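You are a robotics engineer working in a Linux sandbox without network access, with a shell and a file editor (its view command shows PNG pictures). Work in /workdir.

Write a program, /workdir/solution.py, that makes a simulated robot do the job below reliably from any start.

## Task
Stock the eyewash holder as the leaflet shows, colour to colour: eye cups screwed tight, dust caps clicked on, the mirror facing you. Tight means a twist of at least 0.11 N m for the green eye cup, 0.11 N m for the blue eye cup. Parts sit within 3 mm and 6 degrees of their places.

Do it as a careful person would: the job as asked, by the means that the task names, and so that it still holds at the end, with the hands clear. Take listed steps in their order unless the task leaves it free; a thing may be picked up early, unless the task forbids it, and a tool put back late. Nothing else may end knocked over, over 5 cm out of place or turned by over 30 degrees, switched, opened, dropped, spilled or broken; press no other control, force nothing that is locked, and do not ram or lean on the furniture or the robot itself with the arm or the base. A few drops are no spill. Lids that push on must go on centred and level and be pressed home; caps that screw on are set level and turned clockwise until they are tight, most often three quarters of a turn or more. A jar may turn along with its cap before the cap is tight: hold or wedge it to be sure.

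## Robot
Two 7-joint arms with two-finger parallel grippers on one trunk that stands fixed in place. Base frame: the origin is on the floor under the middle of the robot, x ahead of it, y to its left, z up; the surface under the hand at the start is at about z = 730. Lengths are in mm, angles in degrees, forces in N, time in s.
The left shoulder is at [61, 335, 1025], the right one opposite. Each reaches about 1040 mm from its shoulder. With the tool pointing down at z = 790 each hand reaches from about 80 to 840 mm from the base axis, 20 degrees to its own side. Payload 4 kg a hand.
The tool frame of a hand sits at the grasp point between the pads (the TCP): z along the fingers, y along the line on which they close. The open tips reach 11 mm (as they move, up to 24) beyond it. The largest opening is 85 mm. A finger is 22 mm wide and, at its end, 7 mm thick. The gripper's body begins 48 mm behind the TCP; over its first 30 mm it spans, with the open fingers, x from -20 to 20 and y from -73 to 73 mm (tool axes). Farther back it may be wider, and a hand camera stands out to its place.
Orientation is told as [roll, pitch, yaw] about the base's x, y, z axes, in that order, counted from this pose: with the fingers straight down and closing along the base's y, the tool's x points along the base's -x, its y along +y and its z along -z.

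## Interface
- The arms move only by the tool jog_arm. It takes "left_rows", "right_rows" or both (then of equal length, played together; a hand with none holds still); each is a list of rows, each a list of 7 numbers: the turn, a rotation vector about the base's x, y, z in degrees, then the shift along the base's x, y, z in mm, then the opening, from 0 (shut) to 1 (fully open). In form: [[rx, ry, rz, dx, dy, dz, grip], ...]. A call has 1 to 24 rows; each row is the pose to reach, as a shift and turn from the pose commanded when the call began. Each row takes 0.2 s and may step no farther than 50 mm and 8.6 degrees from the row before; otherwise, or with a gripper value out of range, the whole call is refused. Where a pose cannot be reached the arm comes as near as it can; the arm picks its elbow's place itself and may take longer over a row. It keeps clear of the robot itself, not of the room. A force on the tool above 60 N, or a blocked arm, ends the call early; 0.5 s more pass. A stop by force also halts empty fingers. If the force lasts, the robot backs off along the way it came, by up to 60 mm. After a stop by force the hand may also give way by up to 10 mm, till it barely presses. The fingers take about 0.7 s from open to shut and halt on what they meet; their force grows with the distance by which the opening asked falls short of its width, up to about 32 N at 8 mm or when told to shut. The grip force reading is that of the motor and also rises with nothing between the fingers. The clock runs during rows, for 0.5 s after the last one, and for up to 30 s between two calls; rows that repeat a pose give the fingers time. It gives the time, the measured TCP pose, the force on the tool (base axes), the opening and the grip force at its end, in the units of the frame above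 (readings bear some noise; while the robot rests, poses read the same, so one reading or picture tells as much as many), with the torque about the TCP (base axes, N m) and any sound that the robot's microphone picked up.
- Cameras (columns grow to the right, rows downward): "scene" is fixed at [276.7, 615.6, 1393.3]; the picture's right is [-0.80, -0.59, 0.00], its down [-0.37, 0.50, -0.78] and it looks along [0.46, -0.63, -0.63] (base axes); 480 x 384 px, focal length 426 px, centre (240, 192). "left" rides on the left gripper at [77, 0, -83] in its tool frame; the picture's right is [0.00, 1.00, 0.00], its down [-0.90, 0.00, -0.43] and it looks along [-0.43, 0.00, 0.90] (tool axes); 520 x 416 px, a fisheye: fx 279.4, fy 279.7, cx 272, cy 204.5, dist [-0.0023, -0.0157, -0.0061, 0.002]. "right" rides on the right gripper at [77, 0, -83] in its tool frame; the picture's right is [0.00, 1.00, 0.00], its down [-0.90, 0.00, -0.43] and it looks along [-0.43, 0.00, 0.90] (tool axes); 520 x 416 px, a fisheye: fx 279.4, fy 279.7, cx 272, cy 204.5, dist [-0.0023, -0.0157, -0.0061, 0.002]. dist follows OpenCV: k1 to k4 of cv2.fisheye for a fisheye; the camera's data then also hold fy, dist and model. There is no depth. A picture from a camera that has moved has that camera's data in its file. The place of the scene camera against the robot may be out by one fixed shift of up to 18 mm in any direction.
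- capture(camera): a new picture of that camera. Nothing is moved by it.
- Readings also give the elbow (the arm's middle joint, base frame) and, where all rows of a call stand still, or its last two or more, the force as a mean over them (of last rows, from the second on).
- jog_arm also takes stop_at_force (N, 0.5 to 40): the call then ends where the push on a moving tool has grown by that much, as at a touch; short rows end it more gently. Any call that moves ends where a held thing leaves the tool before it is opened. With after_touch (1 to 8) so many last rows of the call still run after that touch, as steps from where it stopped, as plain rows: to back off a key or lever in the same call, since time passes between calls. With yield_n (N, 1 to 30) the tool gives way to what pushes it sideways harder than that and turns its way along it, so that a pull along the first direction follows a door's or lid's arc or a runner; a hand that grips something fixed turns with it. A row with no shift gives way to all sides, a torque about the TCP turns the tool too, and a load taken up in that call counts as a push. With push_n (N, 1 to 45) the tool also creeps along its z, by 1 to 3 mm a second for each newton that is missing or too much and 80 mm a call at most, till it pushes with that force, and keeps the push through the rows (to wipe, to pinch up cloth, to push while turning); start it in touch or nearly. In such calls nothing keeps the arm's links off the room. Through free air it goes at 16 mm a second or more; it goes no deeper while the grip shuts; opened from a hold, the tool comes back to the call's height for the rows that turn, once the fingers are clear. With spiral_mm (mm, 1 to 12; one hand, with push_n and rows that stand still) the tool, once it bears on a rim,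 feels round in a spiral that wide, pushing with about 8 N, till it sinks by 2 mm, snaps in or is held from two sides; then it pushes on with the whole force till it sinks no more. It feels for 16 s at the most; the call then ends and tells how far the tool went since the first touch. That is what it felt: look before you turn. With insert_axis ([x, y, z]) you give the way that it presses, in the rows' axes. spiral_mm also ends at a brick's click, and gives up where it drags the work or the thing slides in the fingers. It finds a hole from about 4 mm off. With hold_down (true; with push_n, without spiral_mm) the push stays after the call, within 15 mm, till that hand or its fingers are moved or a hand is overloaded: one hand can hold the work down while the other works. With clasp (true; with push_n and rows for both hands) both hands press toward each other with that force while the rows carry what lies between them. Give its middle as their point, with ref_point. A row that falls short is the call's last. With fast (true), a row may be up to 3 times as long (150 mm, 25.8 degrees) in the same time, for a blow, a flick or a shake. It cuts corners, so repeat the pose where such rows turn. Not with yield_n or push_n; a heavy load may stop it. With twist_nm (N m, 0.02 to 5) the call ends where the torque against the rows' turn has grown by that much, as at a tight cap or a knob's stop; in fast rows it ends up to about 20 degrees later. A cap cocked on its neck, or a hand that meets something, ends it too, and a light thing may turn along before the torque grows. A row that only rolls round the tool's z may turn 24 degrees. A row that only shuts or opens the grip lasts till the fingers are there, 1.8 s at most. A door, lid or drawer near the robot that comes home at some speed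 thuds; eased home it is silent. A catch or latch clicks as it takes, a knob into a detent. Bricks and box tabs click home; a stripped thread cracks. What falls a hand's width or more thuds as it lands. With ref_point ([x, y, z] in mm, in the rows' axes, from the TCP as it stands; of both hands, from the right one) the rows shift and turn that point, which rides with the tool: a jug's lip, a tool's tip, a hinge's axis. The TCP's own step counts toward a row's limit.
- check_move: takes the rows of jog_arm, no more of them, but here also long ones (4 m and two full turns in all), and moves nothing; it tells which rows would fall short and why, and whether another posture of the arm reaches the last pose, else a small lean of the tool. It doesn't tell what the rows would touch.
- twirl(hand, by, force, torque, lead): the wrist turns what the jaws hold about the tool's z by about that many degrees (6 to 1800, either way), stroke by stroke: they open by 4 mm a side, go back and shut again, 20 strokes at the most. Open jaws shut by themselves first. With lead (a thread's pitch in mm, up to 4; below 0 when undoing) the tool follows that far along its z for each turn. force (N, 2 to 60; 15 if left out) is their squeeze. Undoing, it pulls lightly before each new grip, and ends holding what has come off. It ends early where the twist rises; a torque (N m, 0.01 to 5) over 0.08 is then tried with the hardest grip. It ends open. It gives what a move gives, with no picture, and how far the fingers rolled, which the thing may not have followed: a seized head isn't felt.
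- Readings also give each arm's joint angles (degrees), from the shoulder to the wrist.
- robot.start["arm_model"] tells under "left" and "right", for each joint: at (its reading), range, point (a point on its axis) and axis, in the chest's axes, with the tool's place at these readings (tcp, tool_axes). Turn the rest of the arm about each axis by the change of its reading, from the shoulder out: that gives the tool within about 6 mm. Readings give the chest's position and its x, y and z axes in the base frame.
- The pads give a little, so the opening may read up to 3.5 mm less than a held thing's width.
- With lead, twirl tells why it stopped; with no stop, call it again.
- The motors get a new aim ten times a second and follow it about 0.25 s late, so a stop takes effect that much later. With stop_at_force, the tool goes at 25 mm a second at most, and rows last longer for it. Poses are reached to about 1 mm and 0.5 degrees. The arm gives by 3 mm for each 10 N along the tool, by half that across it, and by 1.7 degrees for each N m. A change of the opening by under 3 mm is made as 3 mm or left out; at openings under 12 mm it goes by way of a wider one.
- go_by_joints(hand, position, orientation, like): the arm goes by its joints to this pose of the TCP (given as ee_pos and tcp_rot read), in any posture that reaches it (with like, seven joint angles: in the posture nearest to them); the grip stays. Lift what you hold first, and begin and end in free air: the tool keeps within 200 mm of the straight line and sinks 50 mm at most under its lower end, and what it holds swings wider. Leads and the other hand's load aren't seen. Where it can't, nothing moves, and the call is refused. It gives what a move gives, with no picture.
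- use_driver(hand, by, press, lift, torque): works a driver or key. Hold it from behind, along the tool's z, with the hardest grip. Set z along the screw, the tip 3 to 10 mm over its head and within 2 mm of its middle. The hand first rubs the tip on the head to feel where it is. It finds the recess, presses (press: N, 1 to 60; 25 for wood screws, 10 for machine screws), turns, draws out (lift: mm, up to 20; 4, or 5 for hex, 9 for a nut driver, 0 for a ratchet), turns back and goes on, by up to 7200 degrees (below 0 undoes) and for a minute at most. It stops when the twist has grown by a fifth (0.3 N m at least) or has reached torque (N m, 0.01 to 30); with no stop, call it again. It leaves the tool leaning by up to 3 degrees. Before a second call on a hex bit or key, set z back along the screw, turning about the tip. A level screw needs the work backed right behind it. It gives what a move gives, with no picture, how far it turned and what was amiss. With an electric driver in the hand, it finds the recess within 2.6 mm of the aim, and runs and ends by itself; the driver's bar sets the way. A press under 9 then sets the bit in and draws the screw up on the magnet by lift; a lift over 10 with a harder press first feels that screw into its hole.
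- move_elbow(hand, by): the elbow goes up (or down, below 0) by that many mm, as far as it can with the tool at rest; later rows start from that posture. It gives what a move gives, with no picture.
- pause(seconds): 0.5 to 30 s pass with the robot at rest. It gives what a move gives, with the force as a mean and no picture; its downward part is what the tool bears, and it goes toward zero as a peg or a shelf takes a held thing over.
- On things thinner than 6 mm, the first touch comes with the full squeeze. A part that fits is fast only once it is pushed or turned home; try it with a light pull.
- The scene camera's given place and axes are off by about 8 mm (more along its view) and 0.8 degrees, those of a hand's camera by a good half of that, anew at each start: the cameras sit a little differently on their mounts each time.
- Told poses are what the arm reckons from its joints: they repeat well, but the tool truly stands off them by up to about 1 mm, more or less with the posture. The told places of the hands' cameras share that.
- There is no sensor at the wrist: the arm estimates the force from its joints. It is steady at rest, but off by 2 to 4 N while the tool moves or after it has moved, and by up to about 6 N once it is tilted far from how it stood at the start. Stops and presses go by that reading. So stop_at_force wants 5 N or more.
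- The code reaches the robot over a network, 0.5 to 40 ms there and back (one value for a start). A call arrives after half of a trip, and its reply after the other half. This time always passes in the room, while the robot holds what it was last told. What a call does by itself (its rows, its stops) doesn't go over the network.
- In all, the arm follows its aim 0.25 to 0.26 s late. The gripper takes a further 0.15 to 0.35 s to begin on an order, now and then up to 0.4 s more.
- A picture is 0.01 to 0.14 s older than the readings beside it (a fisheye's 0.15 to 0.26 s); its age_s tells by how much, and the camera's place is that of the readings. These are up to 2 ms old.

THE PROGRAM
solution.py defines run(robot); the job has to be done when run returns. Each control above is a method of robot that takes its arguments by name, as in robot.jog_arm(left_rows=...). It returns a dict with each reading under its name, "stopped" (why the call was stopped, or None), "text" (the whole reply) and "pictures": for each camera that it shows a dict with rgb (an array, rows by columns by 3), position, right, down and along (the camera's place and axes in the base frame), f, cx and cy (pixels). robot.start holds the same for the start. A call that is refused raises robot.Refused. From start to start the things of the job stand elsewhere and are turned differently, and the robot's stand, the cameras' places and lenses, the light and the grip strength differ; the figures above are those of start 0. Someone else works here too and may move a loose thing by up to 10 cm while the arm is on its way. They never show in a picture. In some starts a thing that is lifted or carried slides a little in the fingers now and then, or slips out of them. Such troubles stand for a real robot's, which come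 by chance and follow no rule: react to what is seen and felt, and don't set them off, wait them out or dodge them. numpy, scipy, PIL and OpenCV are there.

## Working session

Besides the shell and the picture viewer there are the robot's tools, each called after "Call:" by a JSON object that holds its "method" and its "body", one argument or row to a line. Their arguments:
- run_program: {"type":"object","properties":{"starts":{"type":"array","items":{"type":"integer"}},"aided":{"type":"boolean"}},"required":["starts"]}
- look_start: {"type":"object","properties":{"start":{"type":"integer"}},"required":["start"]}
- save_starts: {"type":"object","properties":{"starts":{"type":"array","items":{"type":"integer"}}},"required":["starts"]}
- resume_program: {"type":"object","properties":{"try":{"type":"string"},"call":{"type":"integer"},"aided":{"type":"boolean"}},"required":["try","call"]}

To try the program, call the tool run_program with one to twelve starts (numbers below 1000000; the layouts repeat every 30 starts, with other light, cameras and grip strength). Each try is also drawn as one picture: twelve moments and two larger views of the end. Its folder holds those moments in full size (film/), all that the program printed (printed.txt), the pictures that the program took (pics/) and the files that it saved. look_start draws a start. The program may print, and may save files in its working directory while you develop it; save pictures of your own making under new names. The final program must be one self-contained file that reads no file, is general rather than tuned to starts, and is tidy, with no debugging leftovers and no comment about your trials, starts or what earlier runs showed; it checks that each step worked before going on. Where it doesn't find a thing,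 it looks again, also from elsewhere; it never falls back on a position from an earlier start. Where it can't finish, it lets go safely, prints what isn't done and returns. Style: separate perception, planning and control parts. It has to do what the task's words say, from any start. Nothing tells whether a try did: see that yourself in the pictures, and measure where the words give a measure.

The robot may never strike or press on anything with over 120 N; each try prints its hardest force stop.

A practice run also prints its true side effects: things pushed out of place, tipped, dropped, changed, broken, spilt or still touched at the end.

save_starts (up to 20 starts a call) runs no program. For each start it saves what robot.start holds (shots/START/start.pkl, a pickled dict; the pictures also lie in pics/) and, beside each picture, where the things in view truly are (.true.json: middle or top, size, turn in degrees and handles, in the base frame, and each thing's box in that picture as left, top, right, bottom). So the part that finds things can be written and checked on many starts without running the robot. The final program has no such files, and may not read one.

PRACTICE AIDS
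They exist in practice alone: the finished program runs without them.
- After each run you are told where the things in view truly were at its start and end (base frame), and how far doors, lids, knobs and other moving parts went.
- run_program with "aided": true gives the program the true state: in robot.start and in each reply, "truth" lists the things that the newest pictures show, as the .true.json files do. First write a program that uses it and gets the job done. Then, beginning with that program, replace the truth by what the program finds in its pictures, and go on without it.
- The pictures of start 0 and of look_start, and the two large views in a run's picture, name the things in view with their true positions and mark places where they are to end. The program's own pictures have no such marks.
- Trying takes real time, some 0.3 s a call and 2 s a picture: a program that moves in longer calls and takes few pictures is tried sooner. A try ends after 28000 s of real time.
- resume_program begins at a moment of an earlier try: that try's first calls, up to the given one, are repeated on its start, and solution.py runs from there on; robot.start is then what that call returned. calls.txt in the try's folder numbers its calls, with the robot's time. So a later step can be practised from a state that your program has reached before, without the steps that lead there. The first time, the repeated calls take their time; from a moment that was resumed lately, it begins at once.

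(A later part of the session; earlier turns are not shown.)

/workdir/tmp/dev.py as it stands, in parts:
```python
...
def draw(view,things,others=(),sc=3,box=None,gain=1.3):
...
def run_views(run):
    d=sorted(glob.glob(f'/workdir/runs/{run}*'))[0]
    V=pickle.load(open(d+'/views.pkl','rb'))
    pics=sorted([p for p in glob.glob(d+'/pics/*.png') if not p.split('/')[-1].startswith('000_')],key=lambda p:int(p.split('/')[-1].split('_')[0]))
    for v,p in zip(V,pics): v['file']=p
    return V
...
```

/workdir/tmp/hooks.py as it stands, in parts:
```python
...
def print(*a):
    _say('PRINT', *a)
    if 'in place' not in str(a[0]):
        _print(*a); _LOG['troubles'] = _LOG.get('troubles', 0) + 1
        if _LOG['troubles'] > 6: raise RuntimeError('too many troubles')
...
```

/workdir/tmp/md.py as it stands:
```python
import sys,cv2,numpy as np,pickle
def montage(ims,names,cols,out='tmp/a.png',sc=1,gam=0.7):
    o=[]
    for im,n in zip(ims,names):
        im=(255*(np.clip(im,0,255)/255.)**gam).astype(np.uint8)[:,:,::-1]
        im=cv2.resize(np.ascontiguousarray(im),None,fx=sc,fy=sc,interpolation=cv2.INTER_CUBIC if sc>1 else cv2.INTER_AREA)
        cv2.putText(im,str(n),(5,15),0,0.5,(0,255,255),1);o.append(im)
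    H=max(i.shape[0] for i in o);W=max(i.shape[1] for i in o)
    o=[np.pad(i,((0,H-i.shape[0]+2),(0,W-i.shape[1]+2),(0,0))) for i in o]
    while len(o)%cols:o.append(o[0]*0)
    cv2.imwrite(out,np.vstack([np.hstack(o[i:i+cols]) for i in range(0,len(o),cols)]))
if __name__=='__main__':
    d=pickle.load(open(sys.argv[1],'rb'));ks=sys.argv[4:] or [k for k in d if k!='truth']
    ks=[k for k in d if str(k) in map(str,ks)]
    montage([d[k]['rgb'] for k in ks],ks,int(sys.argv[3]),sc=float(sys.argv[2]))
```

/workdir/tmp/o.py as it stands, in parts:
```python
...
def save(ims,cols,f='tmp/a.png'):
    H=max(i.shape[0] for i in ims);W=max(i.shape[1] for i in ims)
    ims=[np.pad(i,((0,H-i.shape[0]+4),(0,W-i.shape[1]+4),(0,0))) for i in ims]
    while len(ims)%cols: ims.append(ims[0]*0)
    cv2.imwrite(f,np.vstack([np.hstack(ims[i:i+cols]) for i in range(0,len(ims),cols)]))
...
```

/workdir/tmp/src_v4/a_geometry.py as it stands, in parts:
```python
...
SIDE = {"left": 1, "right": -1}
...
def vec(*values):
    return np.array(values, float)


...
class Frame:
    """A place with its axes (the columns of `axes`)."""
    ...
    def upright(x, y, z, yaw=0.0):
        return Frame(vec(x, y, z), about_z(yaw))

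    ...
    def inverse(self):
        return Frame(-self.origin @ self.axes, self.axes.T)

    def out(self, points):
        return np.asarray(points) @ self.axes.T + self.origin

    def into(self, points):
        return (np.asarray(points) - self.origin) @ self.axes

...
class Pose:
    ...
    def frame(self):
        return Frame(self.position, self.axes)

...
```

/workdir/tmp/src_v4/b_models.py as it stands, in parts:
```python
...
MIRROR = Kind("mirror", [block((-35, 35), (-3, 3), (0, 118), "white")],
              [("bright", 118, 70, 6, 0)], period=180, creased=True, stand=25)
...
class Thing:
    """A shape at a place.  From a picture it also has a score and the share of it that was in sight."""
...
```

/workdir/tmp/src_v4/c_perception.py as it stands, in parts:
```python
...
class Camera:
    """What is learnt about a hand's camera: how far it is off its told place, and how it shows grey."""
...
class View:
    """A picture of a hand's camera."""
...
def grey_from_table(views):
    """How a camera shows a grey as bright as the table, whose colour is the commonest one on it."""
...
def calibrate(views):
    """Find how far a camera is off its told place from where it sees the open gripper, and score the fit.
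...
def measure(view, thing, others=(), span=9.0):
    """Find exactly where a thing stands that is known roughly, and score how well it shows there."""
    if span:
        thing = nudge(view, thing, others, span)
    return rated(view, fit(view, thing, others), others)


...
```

View /workdir/tmp/a.png

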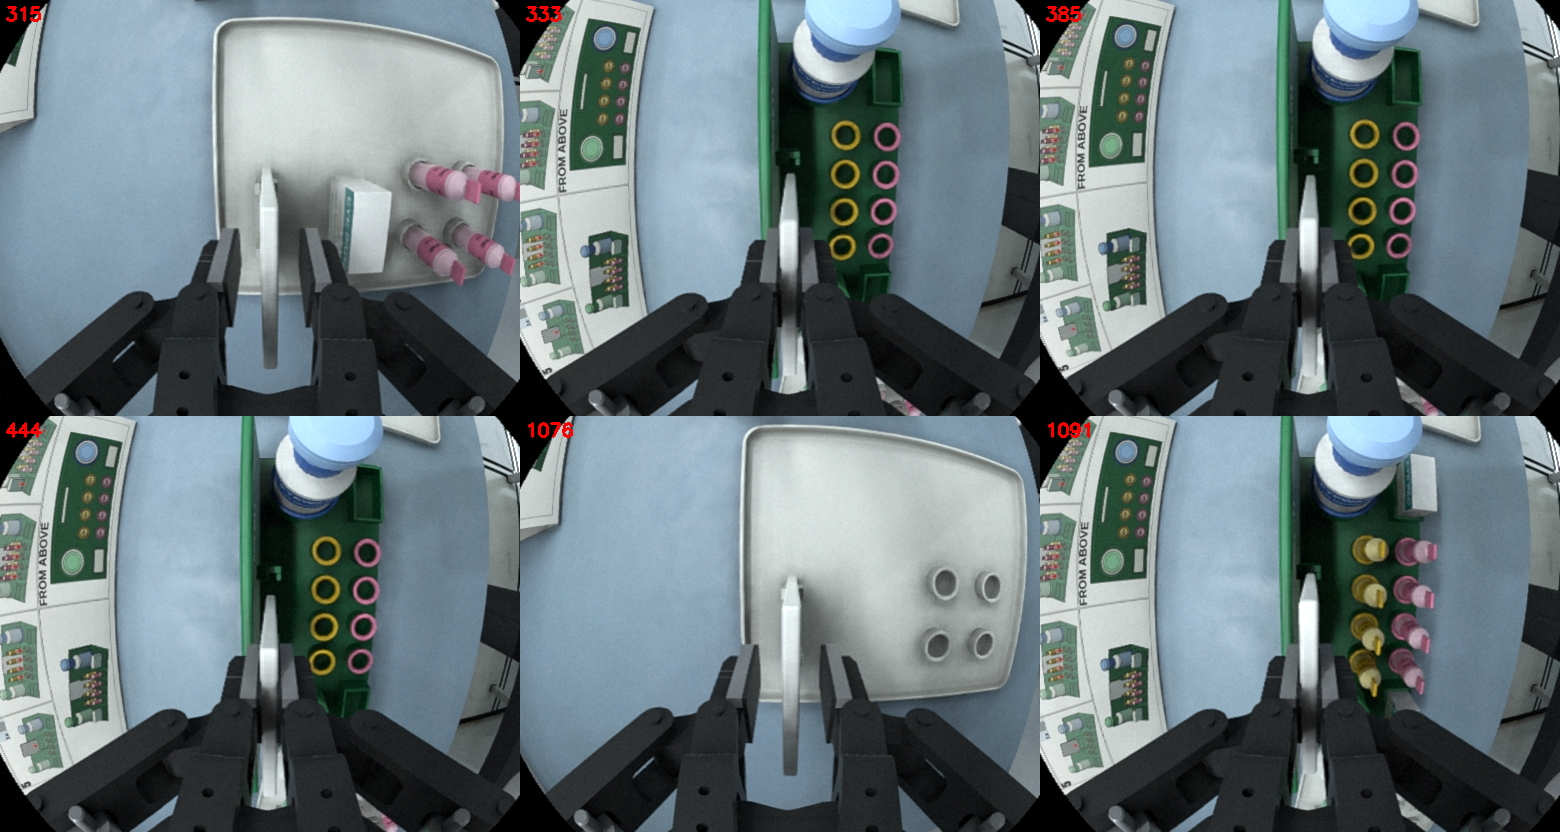

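```bash
cd /workdir && sed -n 1,345p src/c_perception.py
```

```text
# ======================================================================================
# Perception
# ======================================================================================

HUES = {"green": 210, "blue": 137, "pink": 21, "yellow": 282}
SATURATIONS = {
    "green": (0.28, 0.42, 9), "blue": (0.3, 0.42, 9), "pink": (0.2, 0.34, 9), "yellow": (0.35, 0.55, 9),
    "pale green": (0.15, 0.25, 0.42), "pale blue": (0.18, 0.24, 0.38), "pale pink": (0.04, 0.12, 9),
    "pale yellow": (0.08, 0.2, 9)}
WHITE_OVER_TABLE = vec(1.13, 1, 0.91)


@dataclass
class Camera:
    """What is learnt about a hand's camera: how far it is off its told place, and how it shows grey."""
    mount: np.ndarray = field(default_factory=lambda: np.zeros(6))
    grey: np.ndarray = None


class View:
    """A picture of a hand's camera."""

    def __init__(self, picture, tool, opening, camera):
        self.lens, self.camera, self.tones = picture, camera, {}
        self.rgb = cv2.GaussianBlur(np.asarray(picture["rgb"], np.float32), (0, 0), 0.6)
        u, _, v = np.linalg.svd(np.column_stack([picture["right"], picture["down"], picture["along"]]))
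        self.told = Frame(vec(*picture["position"]), u @ v)
        self.tool = tool
        self.hand = Thing(gripper(int(round(np.clip(opening, 0, 85)))), tool)
        self.set_mount(camera.mount)

    def set_mount(self, mount):
        self.frame = self.told @ Frame(mount[:3], turned_by(mount[3:]))
        self.eye = self.frame.origin

    def project(self, points):
        local, lens = self.frame.into(points), self.lens
        off_axis = np.hypot(local[..., 0], local[..., 1]) + 1e-9
        angle = np.minimum(np.arctan2(off_axis, local[..., 2]), 1.4)
        scale = angle * np.polyval([*lens["dist"][::-1], 1], angle * angle) / off_axis
        return np.stack([lens["f"] * scale * local[..., 0] + lens["cx"],
                         lens["fy"] * scale * local[..., 1] + lens["cy"]], -1)

    def covers(self, pixels):
        """Which pixels lie in the picture and within the lens's bright circle."""
        rows, columns = self.rgb.shape[:2]
        inside = np.all((pixels > 4) & (pixels < [columns - 5, rows - 5]), -1)
        return inside & (np.linalg.norm(pixels - [self.lens["cx"], self.lens["cy"]], axis=-1) < 268)

    def sees(self, points, things=()):
        """Which points are in the picture, with neither the hand nor one of the things before them."""
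        sight = points - self.eye
        distance = np.linalg.norm(sight, axis=1)
        rays = sight / distance[:, None]
        seen = self.covers(self.project(points))
        for thing in (self.hand, *things):
            seen[seen] = thing.depth(self.eye, rays[seen]) > distance[seen] - 1.0
        return seen

    @cached_property
    def slopes(self):
        return [cv2.Sobel(cv2.GaussianBlur(self.rgb, (0, 0), 0.8), -1, *way, scale=0.25) for way in ((1, 0), (0, 1))]

    @cached_property
    def shades(self):
        """Hue, saturation and brightness (1 for the table) of each pixel."""
        balanced = cv2.GaussianBlur(self.rgb, (0, 0), 0.7) / self.camera.grey.astype(np.float32) + 0.08
        red, blue = np.log(balanced[..., 0] / balanced[..., 1]), np.log(balanced[..., 2] / balanced[..., 1])
        return np.degrees(np.arctan2(blue, red)), np.hypot(red, blue), balanced.mean(2) / 1.08

    def tone(self, colour):
        """How well each pixel has a colour, from 0 to 1."""
        if colour not in self.tones:
            hue, saturation, brightness = self.shades
            if colour == "bright":
                tone = ramp(saturation, 0.2, 0.08) * np.log(brightness + 0.3)
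            elif colour == "white":
                tone = ramp(saturation, 0.13, 0.07) * ramp(brightness, 0.5, 0.75)
            else:
                faint, clear, most = SATURATIONS[colour]
                tone = (ramp(np.abs(wrap(hue - HUES[colour.split()[-1]])), 38, 20)
                        * ramp(saturation, faint, clear) * ramp(saturation, most + 0.12, most))
                if colour.startswith("pale"):
                    tone *= ramp(brightness, 0.6, 0.85)
            self.tones[colour] = tone.astype(np.float32)
        return self.tones[colour]


def grey_from_table(views):
    """How a camera shows a grey as bright as the table, whose colour is the commonest one on it."""
    spots = level_grid((440, 900), (-500, 500), 25.0, TABLE).reshape(-1, 3)
    colours = np.vstack([sample(view.rgb, view.project(spots[view.sees(spots)])) for view in views])
    chroma = np.log(colours + 3)
    chroma -= chroma.mean(1, keepdims=True)
    alike = np.linalg.norm(chroma[::4, None] - chroma, axis=2) < 0.04
    return np.median(colours[alike[alike.sum(1).argmax()]], 0) * WHITE_OVER_TABLE


def level_grid(x_range, y_range, step, height):
    x, y = np.meshgrid(np.arange(*x_range, step), np.arange(*y_range, step), indexing="ij")
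    return np.stack([x, y, np.full_like(x, height)], -1)


def sample(image, pixels):
    """Values of an image between its pixels."""
    flat = np.asarray(pixels, np.float32).reshape(-1, 2)
    padded = np.resize(flat, (-(-len(flat) // 1024), 1024, 2))
    values = cv2.remap(image, padded, None, cv2.INTER_LINEAR)
    return values.reshape(-1, *image.shape[2:])[:len(flat)].reshape(*np.shape(pixels)[:-1], *image.shape[2:])


def outline(view, thing, others=()):
    """Points where the thing should show an edge and the edges' directions, both in the thing's frame,
    and the share of its edges that nothing else hides."""
    kind, eye = thing.kind, thing.frame.into(view.eye)
    pixel = np.linalg.norm(eye - kind.middle) / view.lens["f"]
    starts, ends = (np.vstack(e) for e in zip(*(s.edges(eye) for s in kind.solids if s.traced)))
    spans = np.linalg.norm(np.cross(ends - starts, unit(starts - eye)), axis=1)
    if kind is MIRROR:  # only its narrow ends tell where it is lengthwise
        spans *= np.where(np.linalg.norm(ends - starts, axis=1) < 8, 10, 1)
    marks = np.arange(0.5, spans.sum(), max(1.6 * pixel, spans.sum() / 900))
    edge = np.searchsorted(np.cumsum(spans), marks)
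    points = ends[edge] + (starts - ends)[edge] * ((np.cumsum(spans)[edge] - marks) / spans[edge])[:, None]
    along = unit(ends - starts)[edge]
    across = unit(np.cross(along, points - eye)) * 0.35
    distance = np.linalg.norm(points - eye, axis=1)
    (depth_a, solid_a, normal_a), (depth_b, solid_b, normal_b) = (
        kind.cast(eye, unit(points + side * across - eye)) for side in (-1, 1))
    depth_a, depth_b = np.minimum(depth_a, 1e4), np.minimum(depth_b, 1e4)
    colours = np.array([str(s.colour) for s in kind.solids])
    unhidden = np.maximum(depth_a, depth_b) > distance - 1.0
    shows = (colours[solid_a] != colours[solid_b]) | (np.maximum(depth_a, depth_b) > distance + 5)
    if kind.creased:
        shows |= np.abs(normal_a[:, 2] - normal_b[:, 2]) > 0.6
    keep = unhidden & shows & (np.minimum(depth_a, depth_b) < 1e4)
    if kind.stand:
        keep &= thing.frame.out(points)[:, 2] > TABLE + TRAY_FLOOR + kind.stand
    whole = max(1, keep.sum())
    for side in (-1, 1):
        keep[keep] = view.sees(thing.frame.out(points[keep] + side * across[keep] * 6 * pixel), others)
    return points[keep], along[keep], keep.sum() / whole


def edge_normals(view, points, along):
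    pixels = view.project(points)
    tangent = unit(view.project(points + 0.1 * along) - pixels)
    return pixels, np.stack([tangent[..., 1], -tangent[..., 0]], -1)


def edge_contrast(view, frame, points, along, shifts):
    """For each shift of an outline: how much contrast the picture has across it."""
    normals = edge_normals(view, frame.out(points), along @ frame.axes.T)[1]
    pixels = view.project(frame.out(points) + shifts[:, None])
    across = sum(sample(slope, pixels) * normals[:, [k]] for k, slope in enumerate(view.slopes))
    return np.sqrt(np.minimum(np.linalg.norm(across, axis=-1), 25)).mean(-1)


def find_edges(view, pixels, normals, reach):
    """Look for an edge to either side of each pixel: its offset along the normal and its contrast."""
    step = 0.25
    offsets = np.arange(-reach - 1, reach + 1.01, step)
    aside = np.stack([normals[:, 1], -normals[:, 0]], -1)[:, None]
    line = pixels[:, None] + offsets[None, :, None] * normals[:, None]
    profile = sum(sample(view.rgb, line + k * aside) for k in (-0.7, 0, 0.7)) / 3
    slope = np.linalg.norm(profile[:, 6:] - profile[:, :-6], axis=2)
    before, at, after = slope[:, :-2], slope[:, 1:-1], slope[:, 2:]
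    offsets = offsets[4:-4]
    peaks = np.where((at >= before) & (at > after), np.sqrt(at) * np.exp(-0.7 * (offsets / reach) ** 2), 0)
    each, best = np.arange(len(pixels)), peaks.argmax(1)
    before, at, after = before[each, best], at[each, best], after[each, best]
    fine = np.clip((before - after) / (2 * (before - 2 * at + after) - 1e-9), -1, 1)
    return offsets[best] + step * fine, np.where(peaks[each, best] > 0, at, 0)


class Matches:
    """The edges of a picture that belong to a thing's outline."""

    def __init__(self, view, frame, points, along, reach):
        self.view, self.points = view, points
        pixels, self.normals = edge_normals(view, frame.out(points), along @ frame.axes.T)
        self.offset, self.contrast = find_edges(view, pixels, self.normals, reach)
        self.pixels = pixels + self.normals * self.offset[:, None]
        self.weight = np.clip((self.contrast - 4) / 14, 0, 1) ** 0.5

    @property
    def score(self):
        return float(np.mean(self.weight * np.exp(-self.offset ** 2)))

    def errors(self, frame):
        return ((self.view.project(frame.out(self.points)) - self.pixels) * self.normals).sum(1) * self.weight


def displaced(frame, x, y, turn=0.0):
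    """A frame that is shifted and turned on the table, by amounts of the order of 1."""
    return Frame(frame.origin + 10 * vec(x, y, 0), about_z(15 * turn) @ frame.axes)


def solve(errors, start, softness):
    """Robust least squares for some amounts that are expected to be of the order of 1."""
    def all_errors(amounts):
        misfit = errors(amounts) / softness
        return np.r_[np.sign(misfit) * np.sqrt(np.log1p(misfit ** 2)) * softness, 0.5 * amounts]
    return least_squares(all_errors, start, max_nfev=8).x


def fit(view, thing, others=()):
    """Move a thing until its outline lies on the picture's edges."""
    frame, amounts = thing.frame, np.zeros(3 if thing.kind.period else 2)
    points, along, in_sight = outline(view, thing, others)
    if len(points) < 12:
        return Thing(thing.kind, frame, 0.0, 0.0)
    for reach in (3.0, 2.0, 1.5):
        matches = Matches(view, frame, points, along, reach)
        amounts = solve(lambda trial: matches.errors(displaced(thing.frame, *trial)), amounts, reach / 4)
        frame = displaced(thing.frame, *amounts)
    return Thing(thing.kind, frame, Matches(view, frame, points, along, 1.5).score, in_sight)


def calibrate(views):
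    """Find how far a camera is off its told place from where it sees the open gripper, and score the fit.

    In the mean of several pictures the gripper stays sharp while the background fades.
    """
    picture = dict(views[0].lens, rgb=np.mean([view.lens["rgb"] for view in views], 0))
    view = View(picture, views[0].tool, FULL_OPENING, Camera())
    ends = np.vstack([GRIPPER_EDGES, GRIPPER_EDGES * [1, -1, 1]])
    points = np.linspace(ends[:, 0], ends[:, 1], 10).reshape(-1, 3)
    along = np.tile(unit(ends[:, 1] - ends[:, 0]), (10, 1))
    shifts = np.mgrid[-13:13.1:0.8, -13:13.1:0.8, -24:24.1:1.5].reshape(3, -1).T
    contrast = edge_contrast(view, view.tool, points[::3], along[::3], -shifts @ view.told.axes.T)
    guesses = np.pad(shifts[np.argsort(-contrast)[:4]], ((0, 0), (0, 3)))
    return max((fit_mount(view, guess, points, along) for guess in guesses), key=lambda result: result[1])


def fit_mount(view, mount, points, along):
    """Move the camera on its mount until points of the gripper lie on the picture's edges."""
    scale = vec(4, 4, 4, 0.4, 0.4, 0.4)

    def matches_within(reach):
        view.set_mount(mount)
        shown = view.covers(view.project(view.tool.out(points)))
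        return Matches(view, view.tool, points[shown], along[shown], reach)

    def errors(amounts):
        view.set_mount(amounts * scale)
        return matches.errors(view.tool)

    for reach, softness in ((3.0, 3.0), (3.0, 1.0), (2.0, 0.5), (1.5, 0.4), (1.5, 0.4)):
        matches = matches_within(reach)
        mount = solve(errors, mount / scale, softness) * scale
    return mount, matches_within(1.5).score


def surface(view, thing, others=()):
    """Points of the thing that the camera should see, by their colours, in the thing's frame."""
    points, normals, owner = thing.kind.skin(max(3.0, round(thing.kind.radius / 14)))
    squareness = (unit(thing.frame.into(view.eye) - points) * normals).sum(1)
    shown = squareness > 0.35
    shown[shown] = view.sees(thing.frame.out(points[shown]), (thing, *others))
    colours = np.array([solid.colour for solid in thing.kind.solids])[owner]
    groups = {colour: points[shown & (colours == colour)] for colour in set(colours[shown])}
    return {colour: group[::1 + len(group) // 60] for colour, group in groups.items() if len(group) >= 6}


def colour_agreement(view, groups, frame, shifts):
    """For each shift of a thing's surface: how well the picture has the expected colours."""
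    shares = [sample(view.tone(colour), view.project(frame.out(points) + shifts[:, None])).mean(-1)
              for colour, points in groups.items()]
    return (np.min(shares, 0) + np.mean(shares, 0)) / 2 if shares else np.zeros(len(shifts))


@lru_cache(maxsize=None)
def key_patterns(kind, step):
    """The turns to try for a kind, and for each one pattern a key patch: plus inside, minus around it."""
    gap = kind.key[0][2] / 25
    rim = gap + max(7.0, 2.5 * gap)
    half = max(math.hypot(length / 2, width / 2 + abs(y)) for _, _, length, width, y in kind.key) + rim + step
    x, y = np.mgrid[-math.ceil(half / step):math.ceil(half / step) + 1,
                    -math.ceil(half / step):math.ceil(half / step) + 1] * step

    def pattern(yaw, length, width, offset):
        u, v = np.tensordot(about_z(yaw)[:2, :2].T, [x, y], 1)
        beyond = np.hypot(u, v) - length / 2
        if kind.period:
            beyond = np.maximum(np.abs(u) - length / 2, np.abs(v - offset) - width / 2)
        inside, to_gap, to_rim = (ramp(beyond, edge + step / 2, edge - step / 2) for edge in (0, gap, rim))
        return (inside / inside.sum() - (to_rim - to_gap) / (to_rim - to_gap).sum()).astype(np.float32)

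    yaws = np.arange(-180, kind.period - 180, 7.5) if kind.period else [-90]
    return yaws, [[pattern(yaw, *patch[2:]) for patch in kind.key] for yaw in yaws]


def sightings(view, kind, area, floor, count, others):
    """The places in an area where the key patches of a kind stand out the most."""
    step = max(2.5, kind.radius / 36)
    yaws, patterns = key_patterns(kind, step)
    border = len(patterns[0][0]) // 2
    wider = [(low - border * step, high + border * step) for low, high in area]
    grids = [level_grid(*wider, step, floor + height) for _, height, *_ in kind.key]
    pixels = [view.project(grid) for grid in grids]
    maps = [sample(view.tone(colour), at) * view.covers(at) for (colour, *_), at in zip(kind.key, pixels)]
    responses = [sum(cv2.matchTemplate(m, p, cv2.TM_CCORR) for m, p in zip(maps, turned)) / len(maps)
                 for turned in patterns]
    best, turn = np.max(responses, 0), np.argmax(responses, 0)
    places = grids[0][border:-border, border:-border]
    apart = 2 * round(kind.key[0][2] / step / 3) + 1
    peaks = np.argwhere((best >= cv2.dilate(best, np.ones((apart, apart)))) & (best > 0.04))
    peaks = peaks[np.argsort(-best[tuple(peaks.T)])][:12 * count]
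    peaks = peaks[view.sees(places[tuple(peaks.T)], others)][:count]
    return [Thing(kind, Frame.upright(*places[i, j, :2], floor, yaws[turn[i, j]])) for i, j in peaks]


def nudge(view, thing, others, span):
    """Try a thing at many places within a span, and keep what suits colours and edges best."""
    groups, (points, along, _) = surface(view, thing, others), outline(view, thing, others)
    if len(points) < 12:
        return thing
    points, along = points[::1 + len(points) // 120], along[::1 + len(points) // 120]
    shifts = level_grid((-6, 7), (-6, 7), 1.0, 0.0).reshape(-1, 3) @ thing.frame.axes.T * span / 6
    options = []
    for turn in (-3, 0, 3) if thing.kind.period else (0,):
        frame = thing.frame @ Frame.upright(0, 0, 0, turn)
        agreement = colour_agreement(view, groups, frame, shifts)
        merit = edge_contrast(view, frame, points, along, shifts) * (0.3 + agreement)
        options.append((merit.max(), frame.shifted(shifts[merit.argmax()])))
    return Thing(thing.kind, max(options, key=lambda option: option[0])[1])


def measure(view, thing, others=(), span=9.0):
    """Find exactly where a thing stands that is known roughly, and score how well it shows there."""
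    if span:
        thing = nudge(view, thing, others, span)
    return rated(view, fit(view, thing, others), others)


def rated(view, thing, others=()):
    """Take the colours into a fitted thing's score.  It counts against it if some are out of sight."""
    groups = surface(view, thing, others)
    agreement = colour_agreement(view, groups, thing.frame, np.zeros((1, 3)))[0]
    if len(groups) < len({solid.colour for solid in thing.kind.solids}):
        agreement *= 0.7
    return replace(thing, score=float(thing.score * agreement))
```

```bash
cd /workdir && sed -n 95,204p src/b_models.py; ls tmp/*.py | tr '\n' ' '
```

```text
def block(x, y, z, colour=None, wall=None, traced=True):
    x, y = sorted(x), sorted(y)
    hole = wall and block((x[0] + wall, x[1] - wall), (y[0] + wall, y[1] - wall), z)
    return Solid(_oblong(x, y, z[0]), _oblong(x, y, z[1]), colour, hole, traced)


def link(start, end, half_thickness, half_width):
    """A bar between two points of the y-z plane."""
    start, end = vec(0, *start), vec(0, *end)
    along = unit(end - start)
    across = np.cross(along, vec(1, 0, 0)) * half_thickness
    section = np.array([vec(i * half_width, 0, 0) + j * across for i, j in ((-1, -1), (1, -1), (1, 1), (-1, 1))])
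    overhang = along * half_thickness * 0.7
    return Solid(start - overhang + section, end + overhang + section)


class Shape:
    """A rigid thing made of solids."""

    def __init__(self, solids):
        self.solids = solids
        self.low = np.min([s.low for s in solids], 0)
        self.high = np.max([s.high for s in solids], 0)
        self.middle = (self.low + self.high) / 2
        self.radius = np.linalg.norm(self.high - self.low) / 2

    def distance(self, points, limit):
        """The least distance of some points to the shape, at most `limit`."""
        points = points[np.all((points > self.low - limit) & (points < self.high + limit), 1)]
        for solid in self.solids if len(points) else ():
            margin = max(limit, 0.0)
            near = points[np.all((points > solid.low - margin) & (points < solid.high + margin), 1)]
            if len(near):
                limit = min(limit, float(solid.distance(near).min()))
        return limit

    def cast(self, eye, rays):
        """For each ray: the distance to the first hit, the solid that is hit, and the normal there."""
        depths, normals = zip(*(solid.entry(eye, rays) for solid in self.solids))
        first, each = np.argmin(depths, 0), np.arange(len(rays))
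        return np.array(depths)[first, each], first, np.array(normals)[first, each]

    @lru_cache(maxsize=None)
    def skin(self, spacing):
        """Points on the outside with their normals and the numbers of their solids."""
        points, normals = zip(*(solid.skin(spacing) for solid in self.solids))
        owner = np.repeat(np.arange(len(points)), [len(p) for p in points])
        points, normals = np.vstack(points), np.vstack(normals)
        bare = np.min([solid.distance(points + 0.3 * normals) for solid in self.solids], 0) > 0
        return points[bare], normals[bare], owner[bare]


class Kind(Shape):
    """A sort of thing.  Its frame sits in the middle of its foot, with x along its length.

    `period` is the turn after which it looks the same (0 for round things).  `key` tells how to
    spot it: patches, each with its colour, height, length, width and place along y.
    `creased` marks light things, whose upper faces stand out against their own sides.
    `stand` is the height of the collar or posts that hold it upright on its tray.
    """

    def __init__(self, name, solids, key, period=0, creased=False, stand=0.0):
        super().__init__(solids)
        self.name, self.key, self.period, self.creased, self.stand = name, key, period, creased, stand
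        self.height = self.high[2]


def bottle_kind(colour):
    return Kind(f"{colour} bottle", [
        drum((0, 62), 26, "white"), drum((62, 95), 26, colour), drum((95, 102), 26, "white"),
        drum((102, 115), (26, 13), "white"), drum((115, 130), 12, "white")],
        [("bright", 112, 44, 44, 0)], creased=True)


def cup_kind(colour):
    return Kind(f"{colour} eye cup", [
        drum((0, 19), 16, colour, bore=12.5), drum((19, 34), (13, 17.8), colour, bore=(9, 15.5)),
        drum((34, 42), 17.8, colour, bore=15.8)], [(colour, 28, 32, 32, 0)])


def cap_kind(colour):
    return Kind(f"{colour} dust cap", [
        drum((0, 15), 20.7, f"pale {colour}"), drum((15, 19), (20.7, 15.5), f"pale {colour}")],
        [(f"pale {colour}", 12, 38, 38, 0)])


def pod_kind(colour):
    pale = f"pale {colour}"
    return Kind(f"{colour} pod", [
        drum((0, 35), 9, pale), drum((35, 59), 9, colour), drum((59, 63), 9, pale), drum((63, 71), (9, 4), pale),
        block((-6, 6), (-1.5, 1.5), (71, 82), colour)], [(colour, 58, 18, 18, 0)], stand=14)


BOTTLES = {colour: bottle_kind(colour) for colour in ("green", "blue")}
CUPS = {colour: cup_kind(colour) for colour in ("green", "blue")}
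CAPS = {colour: cap_kind(colour) for colour in ("green", "blue")}
PODS = {colour: pod_kind(colour) for colour in ("yellow", "pink")}
PACK = Kind("eye pad pack", [block((-24, 24), (-11, 11), (0, 62), "white")],
            [("bright", 62, 48, 22, 0)], period=180, creased=True)
MIRROR = Kind("mirror", [block((-35, 35), (-3, 3), (0, 118), "white")],
              [("bright", 118, 70, 6, 0)], period=180, creased=True, stand=25)

TRAY_FLOOR = 4.0
TRAY = Kind("tray", [
    block((-102, 102), (-122, 122), (0, TRAY_FLOOR), "white", traced=False),
    block((-104, 104), (-124, 124), (TRAY_FLOOR, 13), "white", wall=4)], [("white", 10, 208, 248, 0)], period=180)

HOLDER_FLOOR = 8.0
WELLS = {"green": (-112, 17), "blue": (112, 17)}
tmp/b_models_with_toppled.py tmp/cal0.py tmp/cal1.py tmp/dev.py tmp/ends.py tmp/final_v1.py tmp/final_v2.py tmp/final_v3.py tmp/final_v4.py tmp/g1.py tmp/gather.py tmp/helper.py tmp/hook_fail.py tmp/hook_miss.py tmp/hooks.py tmp/kin.py tmp/lay.py tmp/lib0.py tmp/lib1.py tmp/lint.py tmp/m.py tmp/margins.py tmp/md.py tmp/mont.py tmp/moved.py tmp/o.py tmp/pics.py tmp/puts.py tmp/puts2.py tmp/puts3.py tmp/q.py tmp/show.py tmp/slides.py tmp/sub.py tmp/t_aim.py tmp/t_aim2.py tmp/t_bias.py tmp/t_cal.py tmp/t_cal2.py tmp/t_cal3.py tmp/t_cal4.py tmp/t_cal5.py tmp/t_col.py tmp/t_col2.py tmp/t_det.py tmp/t_det2.py tmp/t_det3.py tmp/t_dim.py tmp/t_fin.py tmp/t_fin2.py tmp/t_fin3.py tmp/t_fin4.py tmp/t_grasp.py tmp/t_hold.py tmp/t_job.py tmp/t_mir.py tmp/t_plan.py tmp/t_pod.py tmp/t_ready.py tmp/t_rise.py tmp/t_route.py tmp/t_slide.py tmp/t_slide2.py tmp/t_spin.py tmp/t_spin2.py tmp/t_spin3.py tmp/t_spin4.py tmp/t_st2.py tmp/t_steady.py tmp/t_sur.py tmp/t_sur2.py tmp/t_top.py tmp/t_tray.py tmp/t_yaw.py tmp/v.py tmp/v2.py tmp/v3.py tmp/v4.py tmp/vis0.py 
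```

```bash
cd /workdir && sed -n 345,520p src/c_perception.py; cat tmp/dev.py; cat tmp/t_mir.py
```

```text
def tab_turn(view, pod):
    """How far a pod is turned against its frame: its tab looks sharpest when smeared along its length."""
    colours = view.rgb / view.camera.grey.astype(np.float32)
    colours -= colours.mean(2, keepdims=True)
    patch = level_grid((-5, 5.1), (-4.5, 4.6), 0.25, pod.kind.height)

    def sharpness(turn):
        profile = sample(colours, view.project(pod.frame.out(patch @ about_z(turn).T))).mean(0)
        return np.sum(np.diff(profile, axis=0) ** 2)

    return max(range(-90, 90), key=sharpness)


def rise_in_hand(view, pack):
    """How far the top of a held pack seems to lie above its frame's, by its length between the dark fingers."""
    half, step, length = pack.kind.high[0], 0.25, 0.0
    strip = level_grid((0, half + 8), (-3, 3.1), step, pack.kind.height)
    for side in (-1, 1):
        fall = -np.diff(sample(view.shades[2], view.project(pack.frame.out(strip * [side, 1, 1]))).mean(1))
        places = step * (np.arange(len(fall)) + 0.5)
        edge = np.abs(places - places[fall.argmax()]) < 1.1
        length += np.average(places[edge], weights=np.maximum(fall[edge], 1e-6) ** 2)
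    return (view.eye[2] - pack.top) * (1 - 2 * half / length)


def detect(view, kind, area, floor_at, others=(), count=4):
    """Things of a kind that seem to stand in an area, the likeliest first."""
    found = []
    for thing in sightings(view, kind, area, floor_at(None), count, others):
        rise = floor_at(thing.frame.origin) - thing.frame.origin[2]
        sight = thing.frame.origin + UP * kind.key[0][1] - view.eye
        found.append(measure(view, Thing(kind, thing.frame.shifted(sight * rise / sight[2])), others))
    return sorted(found, key=lambda thing: -thing.merit)


def cross_check(views, thing, others):
    """Score a thing by all the views that should show it."""
    seen = [measure(view, thing, others, span=0) for view in views if np.linalg.norm(thing.middle - view.eye) < 520]
    weights = np.array([float(ramp(s.in_sight, 0.3, 0.8)) for s in seen])
    scores = np.array([s.score * (s.apart(thing) < 6) for s in seen])
    return Thing(thing.kind, thing.frame, math.sqrt(thing.merit * (weights @ scores) / (weights.sum() + 0.5)))


def has_its_band(views, thing, others):
    """Bottles differ only in their bands: whether no other bottle suits the pictures better."""
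    if thing.kind not in BOTTLES.values():
        return True
    return thing.kind is max(BOTTLES.values(), key=lambda k: cross_check(views, replace(thing, kind=k), others).score)


def overlap(a, b):
    """Whether two things would stand in each other."""
    return b.kind.distance(b.frame.into(a.frame.out(a.kind.skin(12.0)[0])), 0.0) < -3 or (
        a.kind is b.kind and a.apart(b) < a.kind.key[0][2] * 0.7)


def search(views, kind, area, floor_at, others, count):
    """Up to `count` things of a kind in an area, by the evidence of several views."""
    candidates = []
    for view in views:
        nearby = [(max(low, middle - 400), min(high, middle + 400)) for (low, high), middle in zip(area, view.eye)]
        if all(high - low > 30 for low, high in nearby):
            candidates += detect(view, kind, nearby, floor_at, others, count + 2)
    distinct = []
    for thing in sorted(candidates, key=lambda thing: -thing.merit * thing.in_sight):
        if thing.merit > 0.12 and not any(overlap(thing, other) for other in (*others, *distinct)):
            distinct.append(thing)
    checked = [cross_check(views, thing, others) for thing in distinct[:count + 3]]
    return sorted(checked, key=lambda thing: -thing.score)[:count]


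WORKING_AREA = ((400, 960), (-560, 560))
SEEN, FAINT = 0.25, 0.12


class Scene:
    """What is known to be on the table."""

    def __init__(self):
        self.holder, self.trays, self.loose, self.stocked = None, [], [], {}

    def things(self, *left_out):
        everything = [self.holder, *self.stocked.values(), *self.loose, *self.trays]
        return [thing for thing in everything if thing is not None and thing not in left_out]

    def tray_under(self, point):
        return next((tray for tray in self.trays if np.all(np.abs(tray.frame.into(point)[:2]) < TRAY.high[:2])), None)

    def floor_at(self, point):
        return TABLE + TRAY_FLOOR * (point is None or self.tray_under(point) is not None)

    def put_holder(self, frame):
        """Note a new place of the holder; what is in it goes along."""
        if self.holder is None:
            self.holder = Thing(HOLDER, frame)
        change = frame @ self.holder.frame.inverse()
        for thing in (self.holder, *self.stocked.values()):
            moved = change @ thing.frame
            thing.frame = Frame.upright(*moved.origin, moved.yaw)

    def find_holder(self, views, area=WORKING_AREA):
        found = [thing for view in views for thing in detect(view, HOLDER, area, lambda _: TABLE, count=2)]
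        best = max(found, key=lambda thing: thing.merit, default=None)
        if best is None or best.merit < SEEN:
            return False
        self.put_holder(best.frame)
        return True

    def find_trays(self, views):
        found = search(views, TRAY, ((400, 790), WORKING_AREA[1]), lambda _: TABLE, [self.holder], 2)
        self.trays = [tray for tray in found if tray.score > SEEN]
        return len(self.trays) == 2

    def find_parts(self, views, wanted):
        """Look for so many loose parts of each kind, on the trays first; tell whether all were found."""
        self.loose = [part for part in self.loose
                      if cross_check(views, replace(part, score=0.5), self.things(part, *self.trays)).score > SEEN]
        front = min(tray.frame.origin[0] for tray in self.trays) - TRAY.high[1] - 40
        table = ((front, WORKING_AREA[0][1]), WORKING_AREA[1])
        for kind in sorted(wanted, key=lambda kind: -kind.height):
            missing = wanted[kind] - sum(part.kind is kind for part in self.loose)
            others, found = self.things(*self.trays), []
            if missing > 0 and kind not in BOTTLES.values():
                for tray in self.trays:
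                    area = [(middle - 135, middle + 135) for middle in tray.frame.origin[:2]]
                    found += [part for part in search(views, kind, area, self.floor_at, others, missing)
                              if part.score > 0.18 and self.tray_under(part.frame.origin)]
            if len(found) < missing:
                found += [part for part in search(views, kind, table, self.floor_at, others + found, missing + 1)
                          if part.score > SEEN and has_its_band(views, part, others)]
            self.loose += [self._squared(part) for part in sorted(found, key=lambda part: -part.score)[:missing]]
        return not wanted - Counter(part.kind for part in self.loose)

    def _squared(self, part):
        """The part with its front toward the robot; round parts are taken to be turned like their tray."""
        tray = self.tray_under(part.frame.origin)
        yaw = tray.frame.yaw if tray and not part.kind.period else part.frame.yaw
        return Thing(part.kind, Frame.upright(*part.frame.origin, wrap(yaw + 90, 180) - 90), part.score)

    def follow(self, view, thing, hiding=()):
        """Measure a thing anew, and look around for it if it has gone; tell whether it was seen."""
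        others = [*self.things(thing, *self.trays), *hiding]
        seen = measure(view, thing, others)
        stayed = seen.apart(thing) < 4 and min(seen.score, seen.in_sight) > FAINT
        if not stayed and seen.merit < SEEN + 0.1 and thing not in self.stocked.values():
            area = [(middle - 130, middle + 130) for middle in thing.frame.origin[:2]]
            floor_at = self.floor_at if thing is not self.holder else lambda _: TABLE
            around = [found for found in detect(view, thing.kind, area, floor_at, others, 6)
                      if found.merit > max(SEEN + 0.1, 1.5 * seen.merit)
                      and not any(overlap(found, other) for other in others if other not in self.stocked.values())]
            if around:
                seen = around[0] if thing is self.holder else self._squared(around[0])
        if not stayed and seen.merit < SEEN:
            return False
        if thing is self.holder:
            self.put_holder(seen.frame)
        else:
            thing.frame = seen.frame
        return True

    def misses(self, view, thing):
        """Whether a view should show a thing well, and does not."""
        seen = measure(view, thing, self.things(thing, *self.trays), span=3)
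        return seen.in_sight > 0.4 and seen.score < FAINT / 2

    def follow_around(self, view, part):
        """Measure a loose part anew, with whatever is near it and well in sight."""
        for thing in (self.holder, *self.loose):
            near = thing is not part and thing.apart(part) < 80 + thing.kind.radius
            if near and outline(view, thing, self.things(thing, *self.trays))[2] > 0.7:
                self.follow(view, thing)
        return self.follow(view, part)
import sys,glob,pickle,time,re
sys.path.insert(0,'/workdir/tmp')
from md import montage
exec(compile(''.join(open(f).read() for f in sorted(glob.glob('/workdir/src/[a-z]_*.py'))),'sol','exec'))
np.set_printoptions(suppress=True,precision=2,linewidth=200)
FILES=sorted(glob.glob('/workdir/runs/01[89]*/data.pkl'))
def kind_of(n):
    c=n.split()[0]
    return HOLDER if 'holder' in n else BOTTLES[c] if 'bottle' in n else CUPS[c] if 'cup' in n else CAPS[c] if 'cap' in n else PODS[c] if 'pod' in n else PACK if 'pack' in n else MIRROR
def true_things(T):
    return [Thing(kind_of(t['name']),Frame.upright(*t['centre'][:2],t['foot_top_z'][0],t['yaw'])) for t in T]
def mkview(p,cam=None): return View(p,Frame(*p['tool']),p['width'],cam or Camera())
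def draw(view,things,others=(),sc=3,box=None,gain=1.3):
    P=[view.project(t.frame.out(outline(view,t,[o for o in others if o is not t])[0])) for t in things];P=np.vstack(P)
    if box is None:
        c=view.project(things[0].middle) if len(P)==0 else (P.min(0)+P.max(0))/2;box=(c[0]-150/sc*1.0,c[1]-150/sc,300/sc,300/sc)
    x,y,w,h=box;M=np.array([[sc,0,-x*sc],[0,sc,-y*sc]],float)
    im=cv2.warpAffine(np.asarray(view.lens['rgb']),M,(int(w*sc),int(h*sc)),flags=cv2.INTER_CUBIC).astype(np.float32)*gain
    for u,v in (P-[x,y])*sc:
        if 0<=u<im.shape[1]-1 and 0<=v<im.shape[0]-1: im[int(round(v)),int(round(u))]=(255,0,0)
    return im
def grid_init(view,t,span=12,step=2):
    pts,al,_=outline(view,t);best=None
    if len(pts)<10: return t
    ch=view.rgb[...,0];P,N,own=t.kind.skin(4.)
    k=np.array([t.kind.solids[i].colour in('yellow','pink') for i in own])&(N[:,2]>.9);P=t.frame.out(P[k])
    g=np.arange(-span,span+.1,step);D=np.array([[a,b,0] for a in g for b in g])
    s=sample(ch,view.project(P[None]+D[:,None])).mean(1)
    return Thing(t.kind,t.frame.shifted(D[s.argmax()]))
KINDS={k.name:k for k in [HOLDER,TRAY,MIRROR,PACK,*BOTTLES.values(),*CUPS.values(),*CAPS.values(),*PODS.values()]}
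from PIL import Image
def run_views(run):
    d=sorted(glob.glob(f'/workdir/runs/{run}*'))[0]
    V=pickle.load(open(d+'/views.pkl','rb'))
    pics=sorted([p for p in glob.glob(d+'/pics/*.png') if not p.split('/')[-1].startswith('000_')],key=lambda p:int(p.split('/')[-1].split('_')[0]))
    for v,p in zip(V,pics): v['file']=p
    return V
def thing_of(t): return Thing(KINDS[t[0]],Frame(t[1],t[2]))
def load_view(v,mount=None):
    p=dict(v,rgb=np.array(Image.open(v['file']).convert('RGB')))
    view=View(p,Frame(*v['tool']),v['width'],Camera(v['mount'] if mount is None else mount,v['grey']))
    return view,[thing_of(t) for t in v['things']],v['load'] and thing_of(v['load'])
exec(open('/workdir/tmp/dev.py').read())
rng=np.random.default_rng(0)
cases=[]
for d in sorted(glob.glob('/workdir/runs/02[156]*')):
    V=run_views(d.split('/')[-1]); L=open(d+'/log.txt').read().split('\n'); on=False; idx=set()
    for l in L:
        if 'choose' in l: on='mirror' in l
        if 'grip' in l or 'PRINT' in l: on=False
        if on and ('follow mirror' in l or 'bring' in l): idx.add(int(re.search(r' v(\d+)\]',l)[1]))
    for i in sorted(idx):
        t=[t for t in V[i]['truth'] or [] if t['name']=='mirror']
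        if t and t[0]['tilt']<8: cases.append((d[-7:],i,load_view(V[i]),t[0]))
def own(view,thing,others,span,twice):
    for k in range(twice+1):
        turns=(-3,0,3) if k==0 else (0,)
        frames=[Frame(thing.frame.origin,about_z(t)@thing.frame.axes) for t in turns]
        thing=nudge(view,thing,others,frames,spread(span,*thing.frame.axes.T[:2]))
        thing=fit(view,thing,on_table(thing.kind),others)
    return rated(view,thing,others)

src=open('/workdir/src/c_perception.py').read()
o=src[src.index('def outline('):src.index('def edge_normals')]
o=o.replace("    marks = np.arange","    if kind is MIRROR: spans = np.where(np.linalg.norm(ends-starts,axis=1)<8, spans*BOOST, spans)\n    marks = np.arange")
exec(o)
for name,stand,BOOST,f in (('own b6',25,6,lambda *a:own(*a,0)),('own2 b6',25,6,lambda *a:own(*a,1)),('own2 b12',25,12,lambda *a:own(*a,1)),('top own2 b6',108,6,lambda *a:own(*a,1)),('mid own2 b8',80,8,lambda *a:own(*a,1))):
    MIRROR.stand=stand; E=[];S=[]; rng=np.random.default_rng(0)
    for run,i,(view,things,_),t in cases:
        others=[x for x in things if x.kind not in (TRAY,MIRROR)]
        for k in range(3):
            T=Frame.upright(*t['centre'][:2],734,t['yaw'])
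            m=f(view,Thing(MIRROR,Frame.upright(*(T.origin+[*rng.uniform(-4,4,2),0]),t['yaw']+rng.uniform(-2,2))),others,9.0)
            E.append([*T.into(m.frame.origin)[:2],wrap(m.frame.yaw-t['yaw'],180)]);S.append(m.score)
    E=np.array(E);print(name,len(E),'along rms %.2f >2: %d max %.1f'%(E[:,0].std(),(abs(E[:,0])>2).sum(),abs(E[:,0]).max()),'yaw rms %.2f'%E[:,2].std(),'score min %.2f med %.2f'%(min(S),np.median(S)))

    bad=np.where(abs(E[:,0])>2)[0]; print('   ',[(cases[b//3][0],cases[b//3][1],round(float(E[b,0]),1)) for b in bad][:10])
```

```bash
cd /workdir && cat > tmp/replay.py <<'E'
exec(open('/workdir/tmp/dev.py').read())
import json
_V=run_views('048_start918')
def _cam_in_tool(v):
    u,_,w=np.linalg.svd(np.column_stack([v['right'],v['down'],v['along']]))
    return Frame(*v['tool']).inverse()@Frame(vec(*v['position']),u@w)
class Replay:
    def __init__(s,run):
        s.d=glob.glob(f'/workdir/runs/{run}*')[0]
        s.files={}
        for p in glob.glob(s.d+'/pics/*.json'):
            n,h=p.split('/')[-1][:-5].split('_')
            if int(n): s.files[int(n)]=(p,h)
        s.order=sorted(s.files); s.cam={}; s.inv={}
        for h in SIDE:
            j=json.load(open(s.d+f'/pics/000_{h}.json'))
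            s.inv[h]=_cam_in_tool(next(v for v in _V if v['hand']==h)).inverse()
            s.cam[h]=Camera(); vs=[s.view(n,85) for n in s.order if s.files[n][1]==h and n<30][:3]
            s.cam[h].grey=grey_from_table(vs); s.cam[h].mount,sc=calibrate(vs)
    def view(s,n,w=85):
        p,h=s.files[n]; j=json.load(open(p)); j['rgb']=np.array(Image.open(p[:-4]+'png').convert('RGB'))
        u,_,v=np.linalg.svd(np.column_stack([j['right'],j['down'],j['along']]))
        return View(j,Frame(vec(*j['position']),u@v)@s.inv[h],w,s.cam[h])
E
cat > tmp/t_m942.py <<'E'
exec(open('/workdir/tmp/replay.py').read())
R=Replay('050_start942'); print(R.cam['left'].mount)
T=Frame.upright(616,248,734,-99); ims=[]
for n in (311,315,422,426,1072,1076):
    v=R.view(n,26); out=[]
    for d in (-6,-3,0,3,6):
        m=measure(v,Thing(MIRROR,T@Frame.upright(d,0,0)),span=9 if n in(311,422,1072) else 3); out.append('%.1f/%.1f/%.2f'%(*T.into(m.frame.origin)[:2],m.score))
    print(n,'tcp',T.into(v.tool.origin)[:2],out)
    ims.append(draw(v,[Thing(MIRROR,T)],sc=3,box=(235,140,70,250)))
for n in R.order[:3]+[399,403,407]:
    v=R.view(n);m=measure(v,Thing(MIRROR,T));print(n,T.into(m.frame.origin)[:2],round(m.score,2))
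Image.fromarray(np.clip(np.hstack(ims),0,255).astype('uint8')).save('/workdir/tmp/a.png')
E
OMP_NUM_THREADS=1 python tmp/t_m942.py
```

```text
[ 0.44  5.71  7.54  0.31  0.01 -0.03]
311 tcp [-1.15 -1.33] ['0.8/-1.3/0.60', '0.8/-1.3/0.60', '0.8/-1.3/0.60', '0.8/-1.3/0.60', '6.4/-1.3/0.52']
315 tcp [ 4.34 -1.31] ['-3.3/-1.5/0.29', '-0.5/-1.4/0.36', '1.3/-1.5/0.42', '1.3/-1.5/0.42', '8.1/-1.5/0.42']
422 tcp [7.75 1.22] ['0.6/2.8/0.56', '0.6/2.8/0.56', '0.6/2.8/0.56', '0.6/2.8/0.56', '0.6/2.8/0.56']
426 tcp [11.35  3.03] ['-6.4/2.8/0.27', '-0.6/2.8/0.41', '-0.6/2.8/0.41', '-0.6/2.8/0.41', '8.5/2.8/0.35']
1072 tcp [-5.04  4.96] ['-0.9/4.6/0.62', '-0.9/4.6/0.63', '-0.9/4.6/0.63', '-0.9/4.6/0.63', '-0.9/4.6/0.63']
1076 tcp [-3.02  5.05] ['-2.7/4.0/0.32', '-0.9/3.9/0.41', '-0.9/3.9/0.41', '-0.9/3.9/0.41', '5.6/3.8/0.31']
7 [ 0.89 -0.49] 0.76
11 [-0.04 -0.61] 0.76
14 [ 0.29 -1.06] 0.7
399 [0.21 3.57] 0.76
403 [-0.45  3.79] 0.8
407 [-0.58  2.93] 0.72
```

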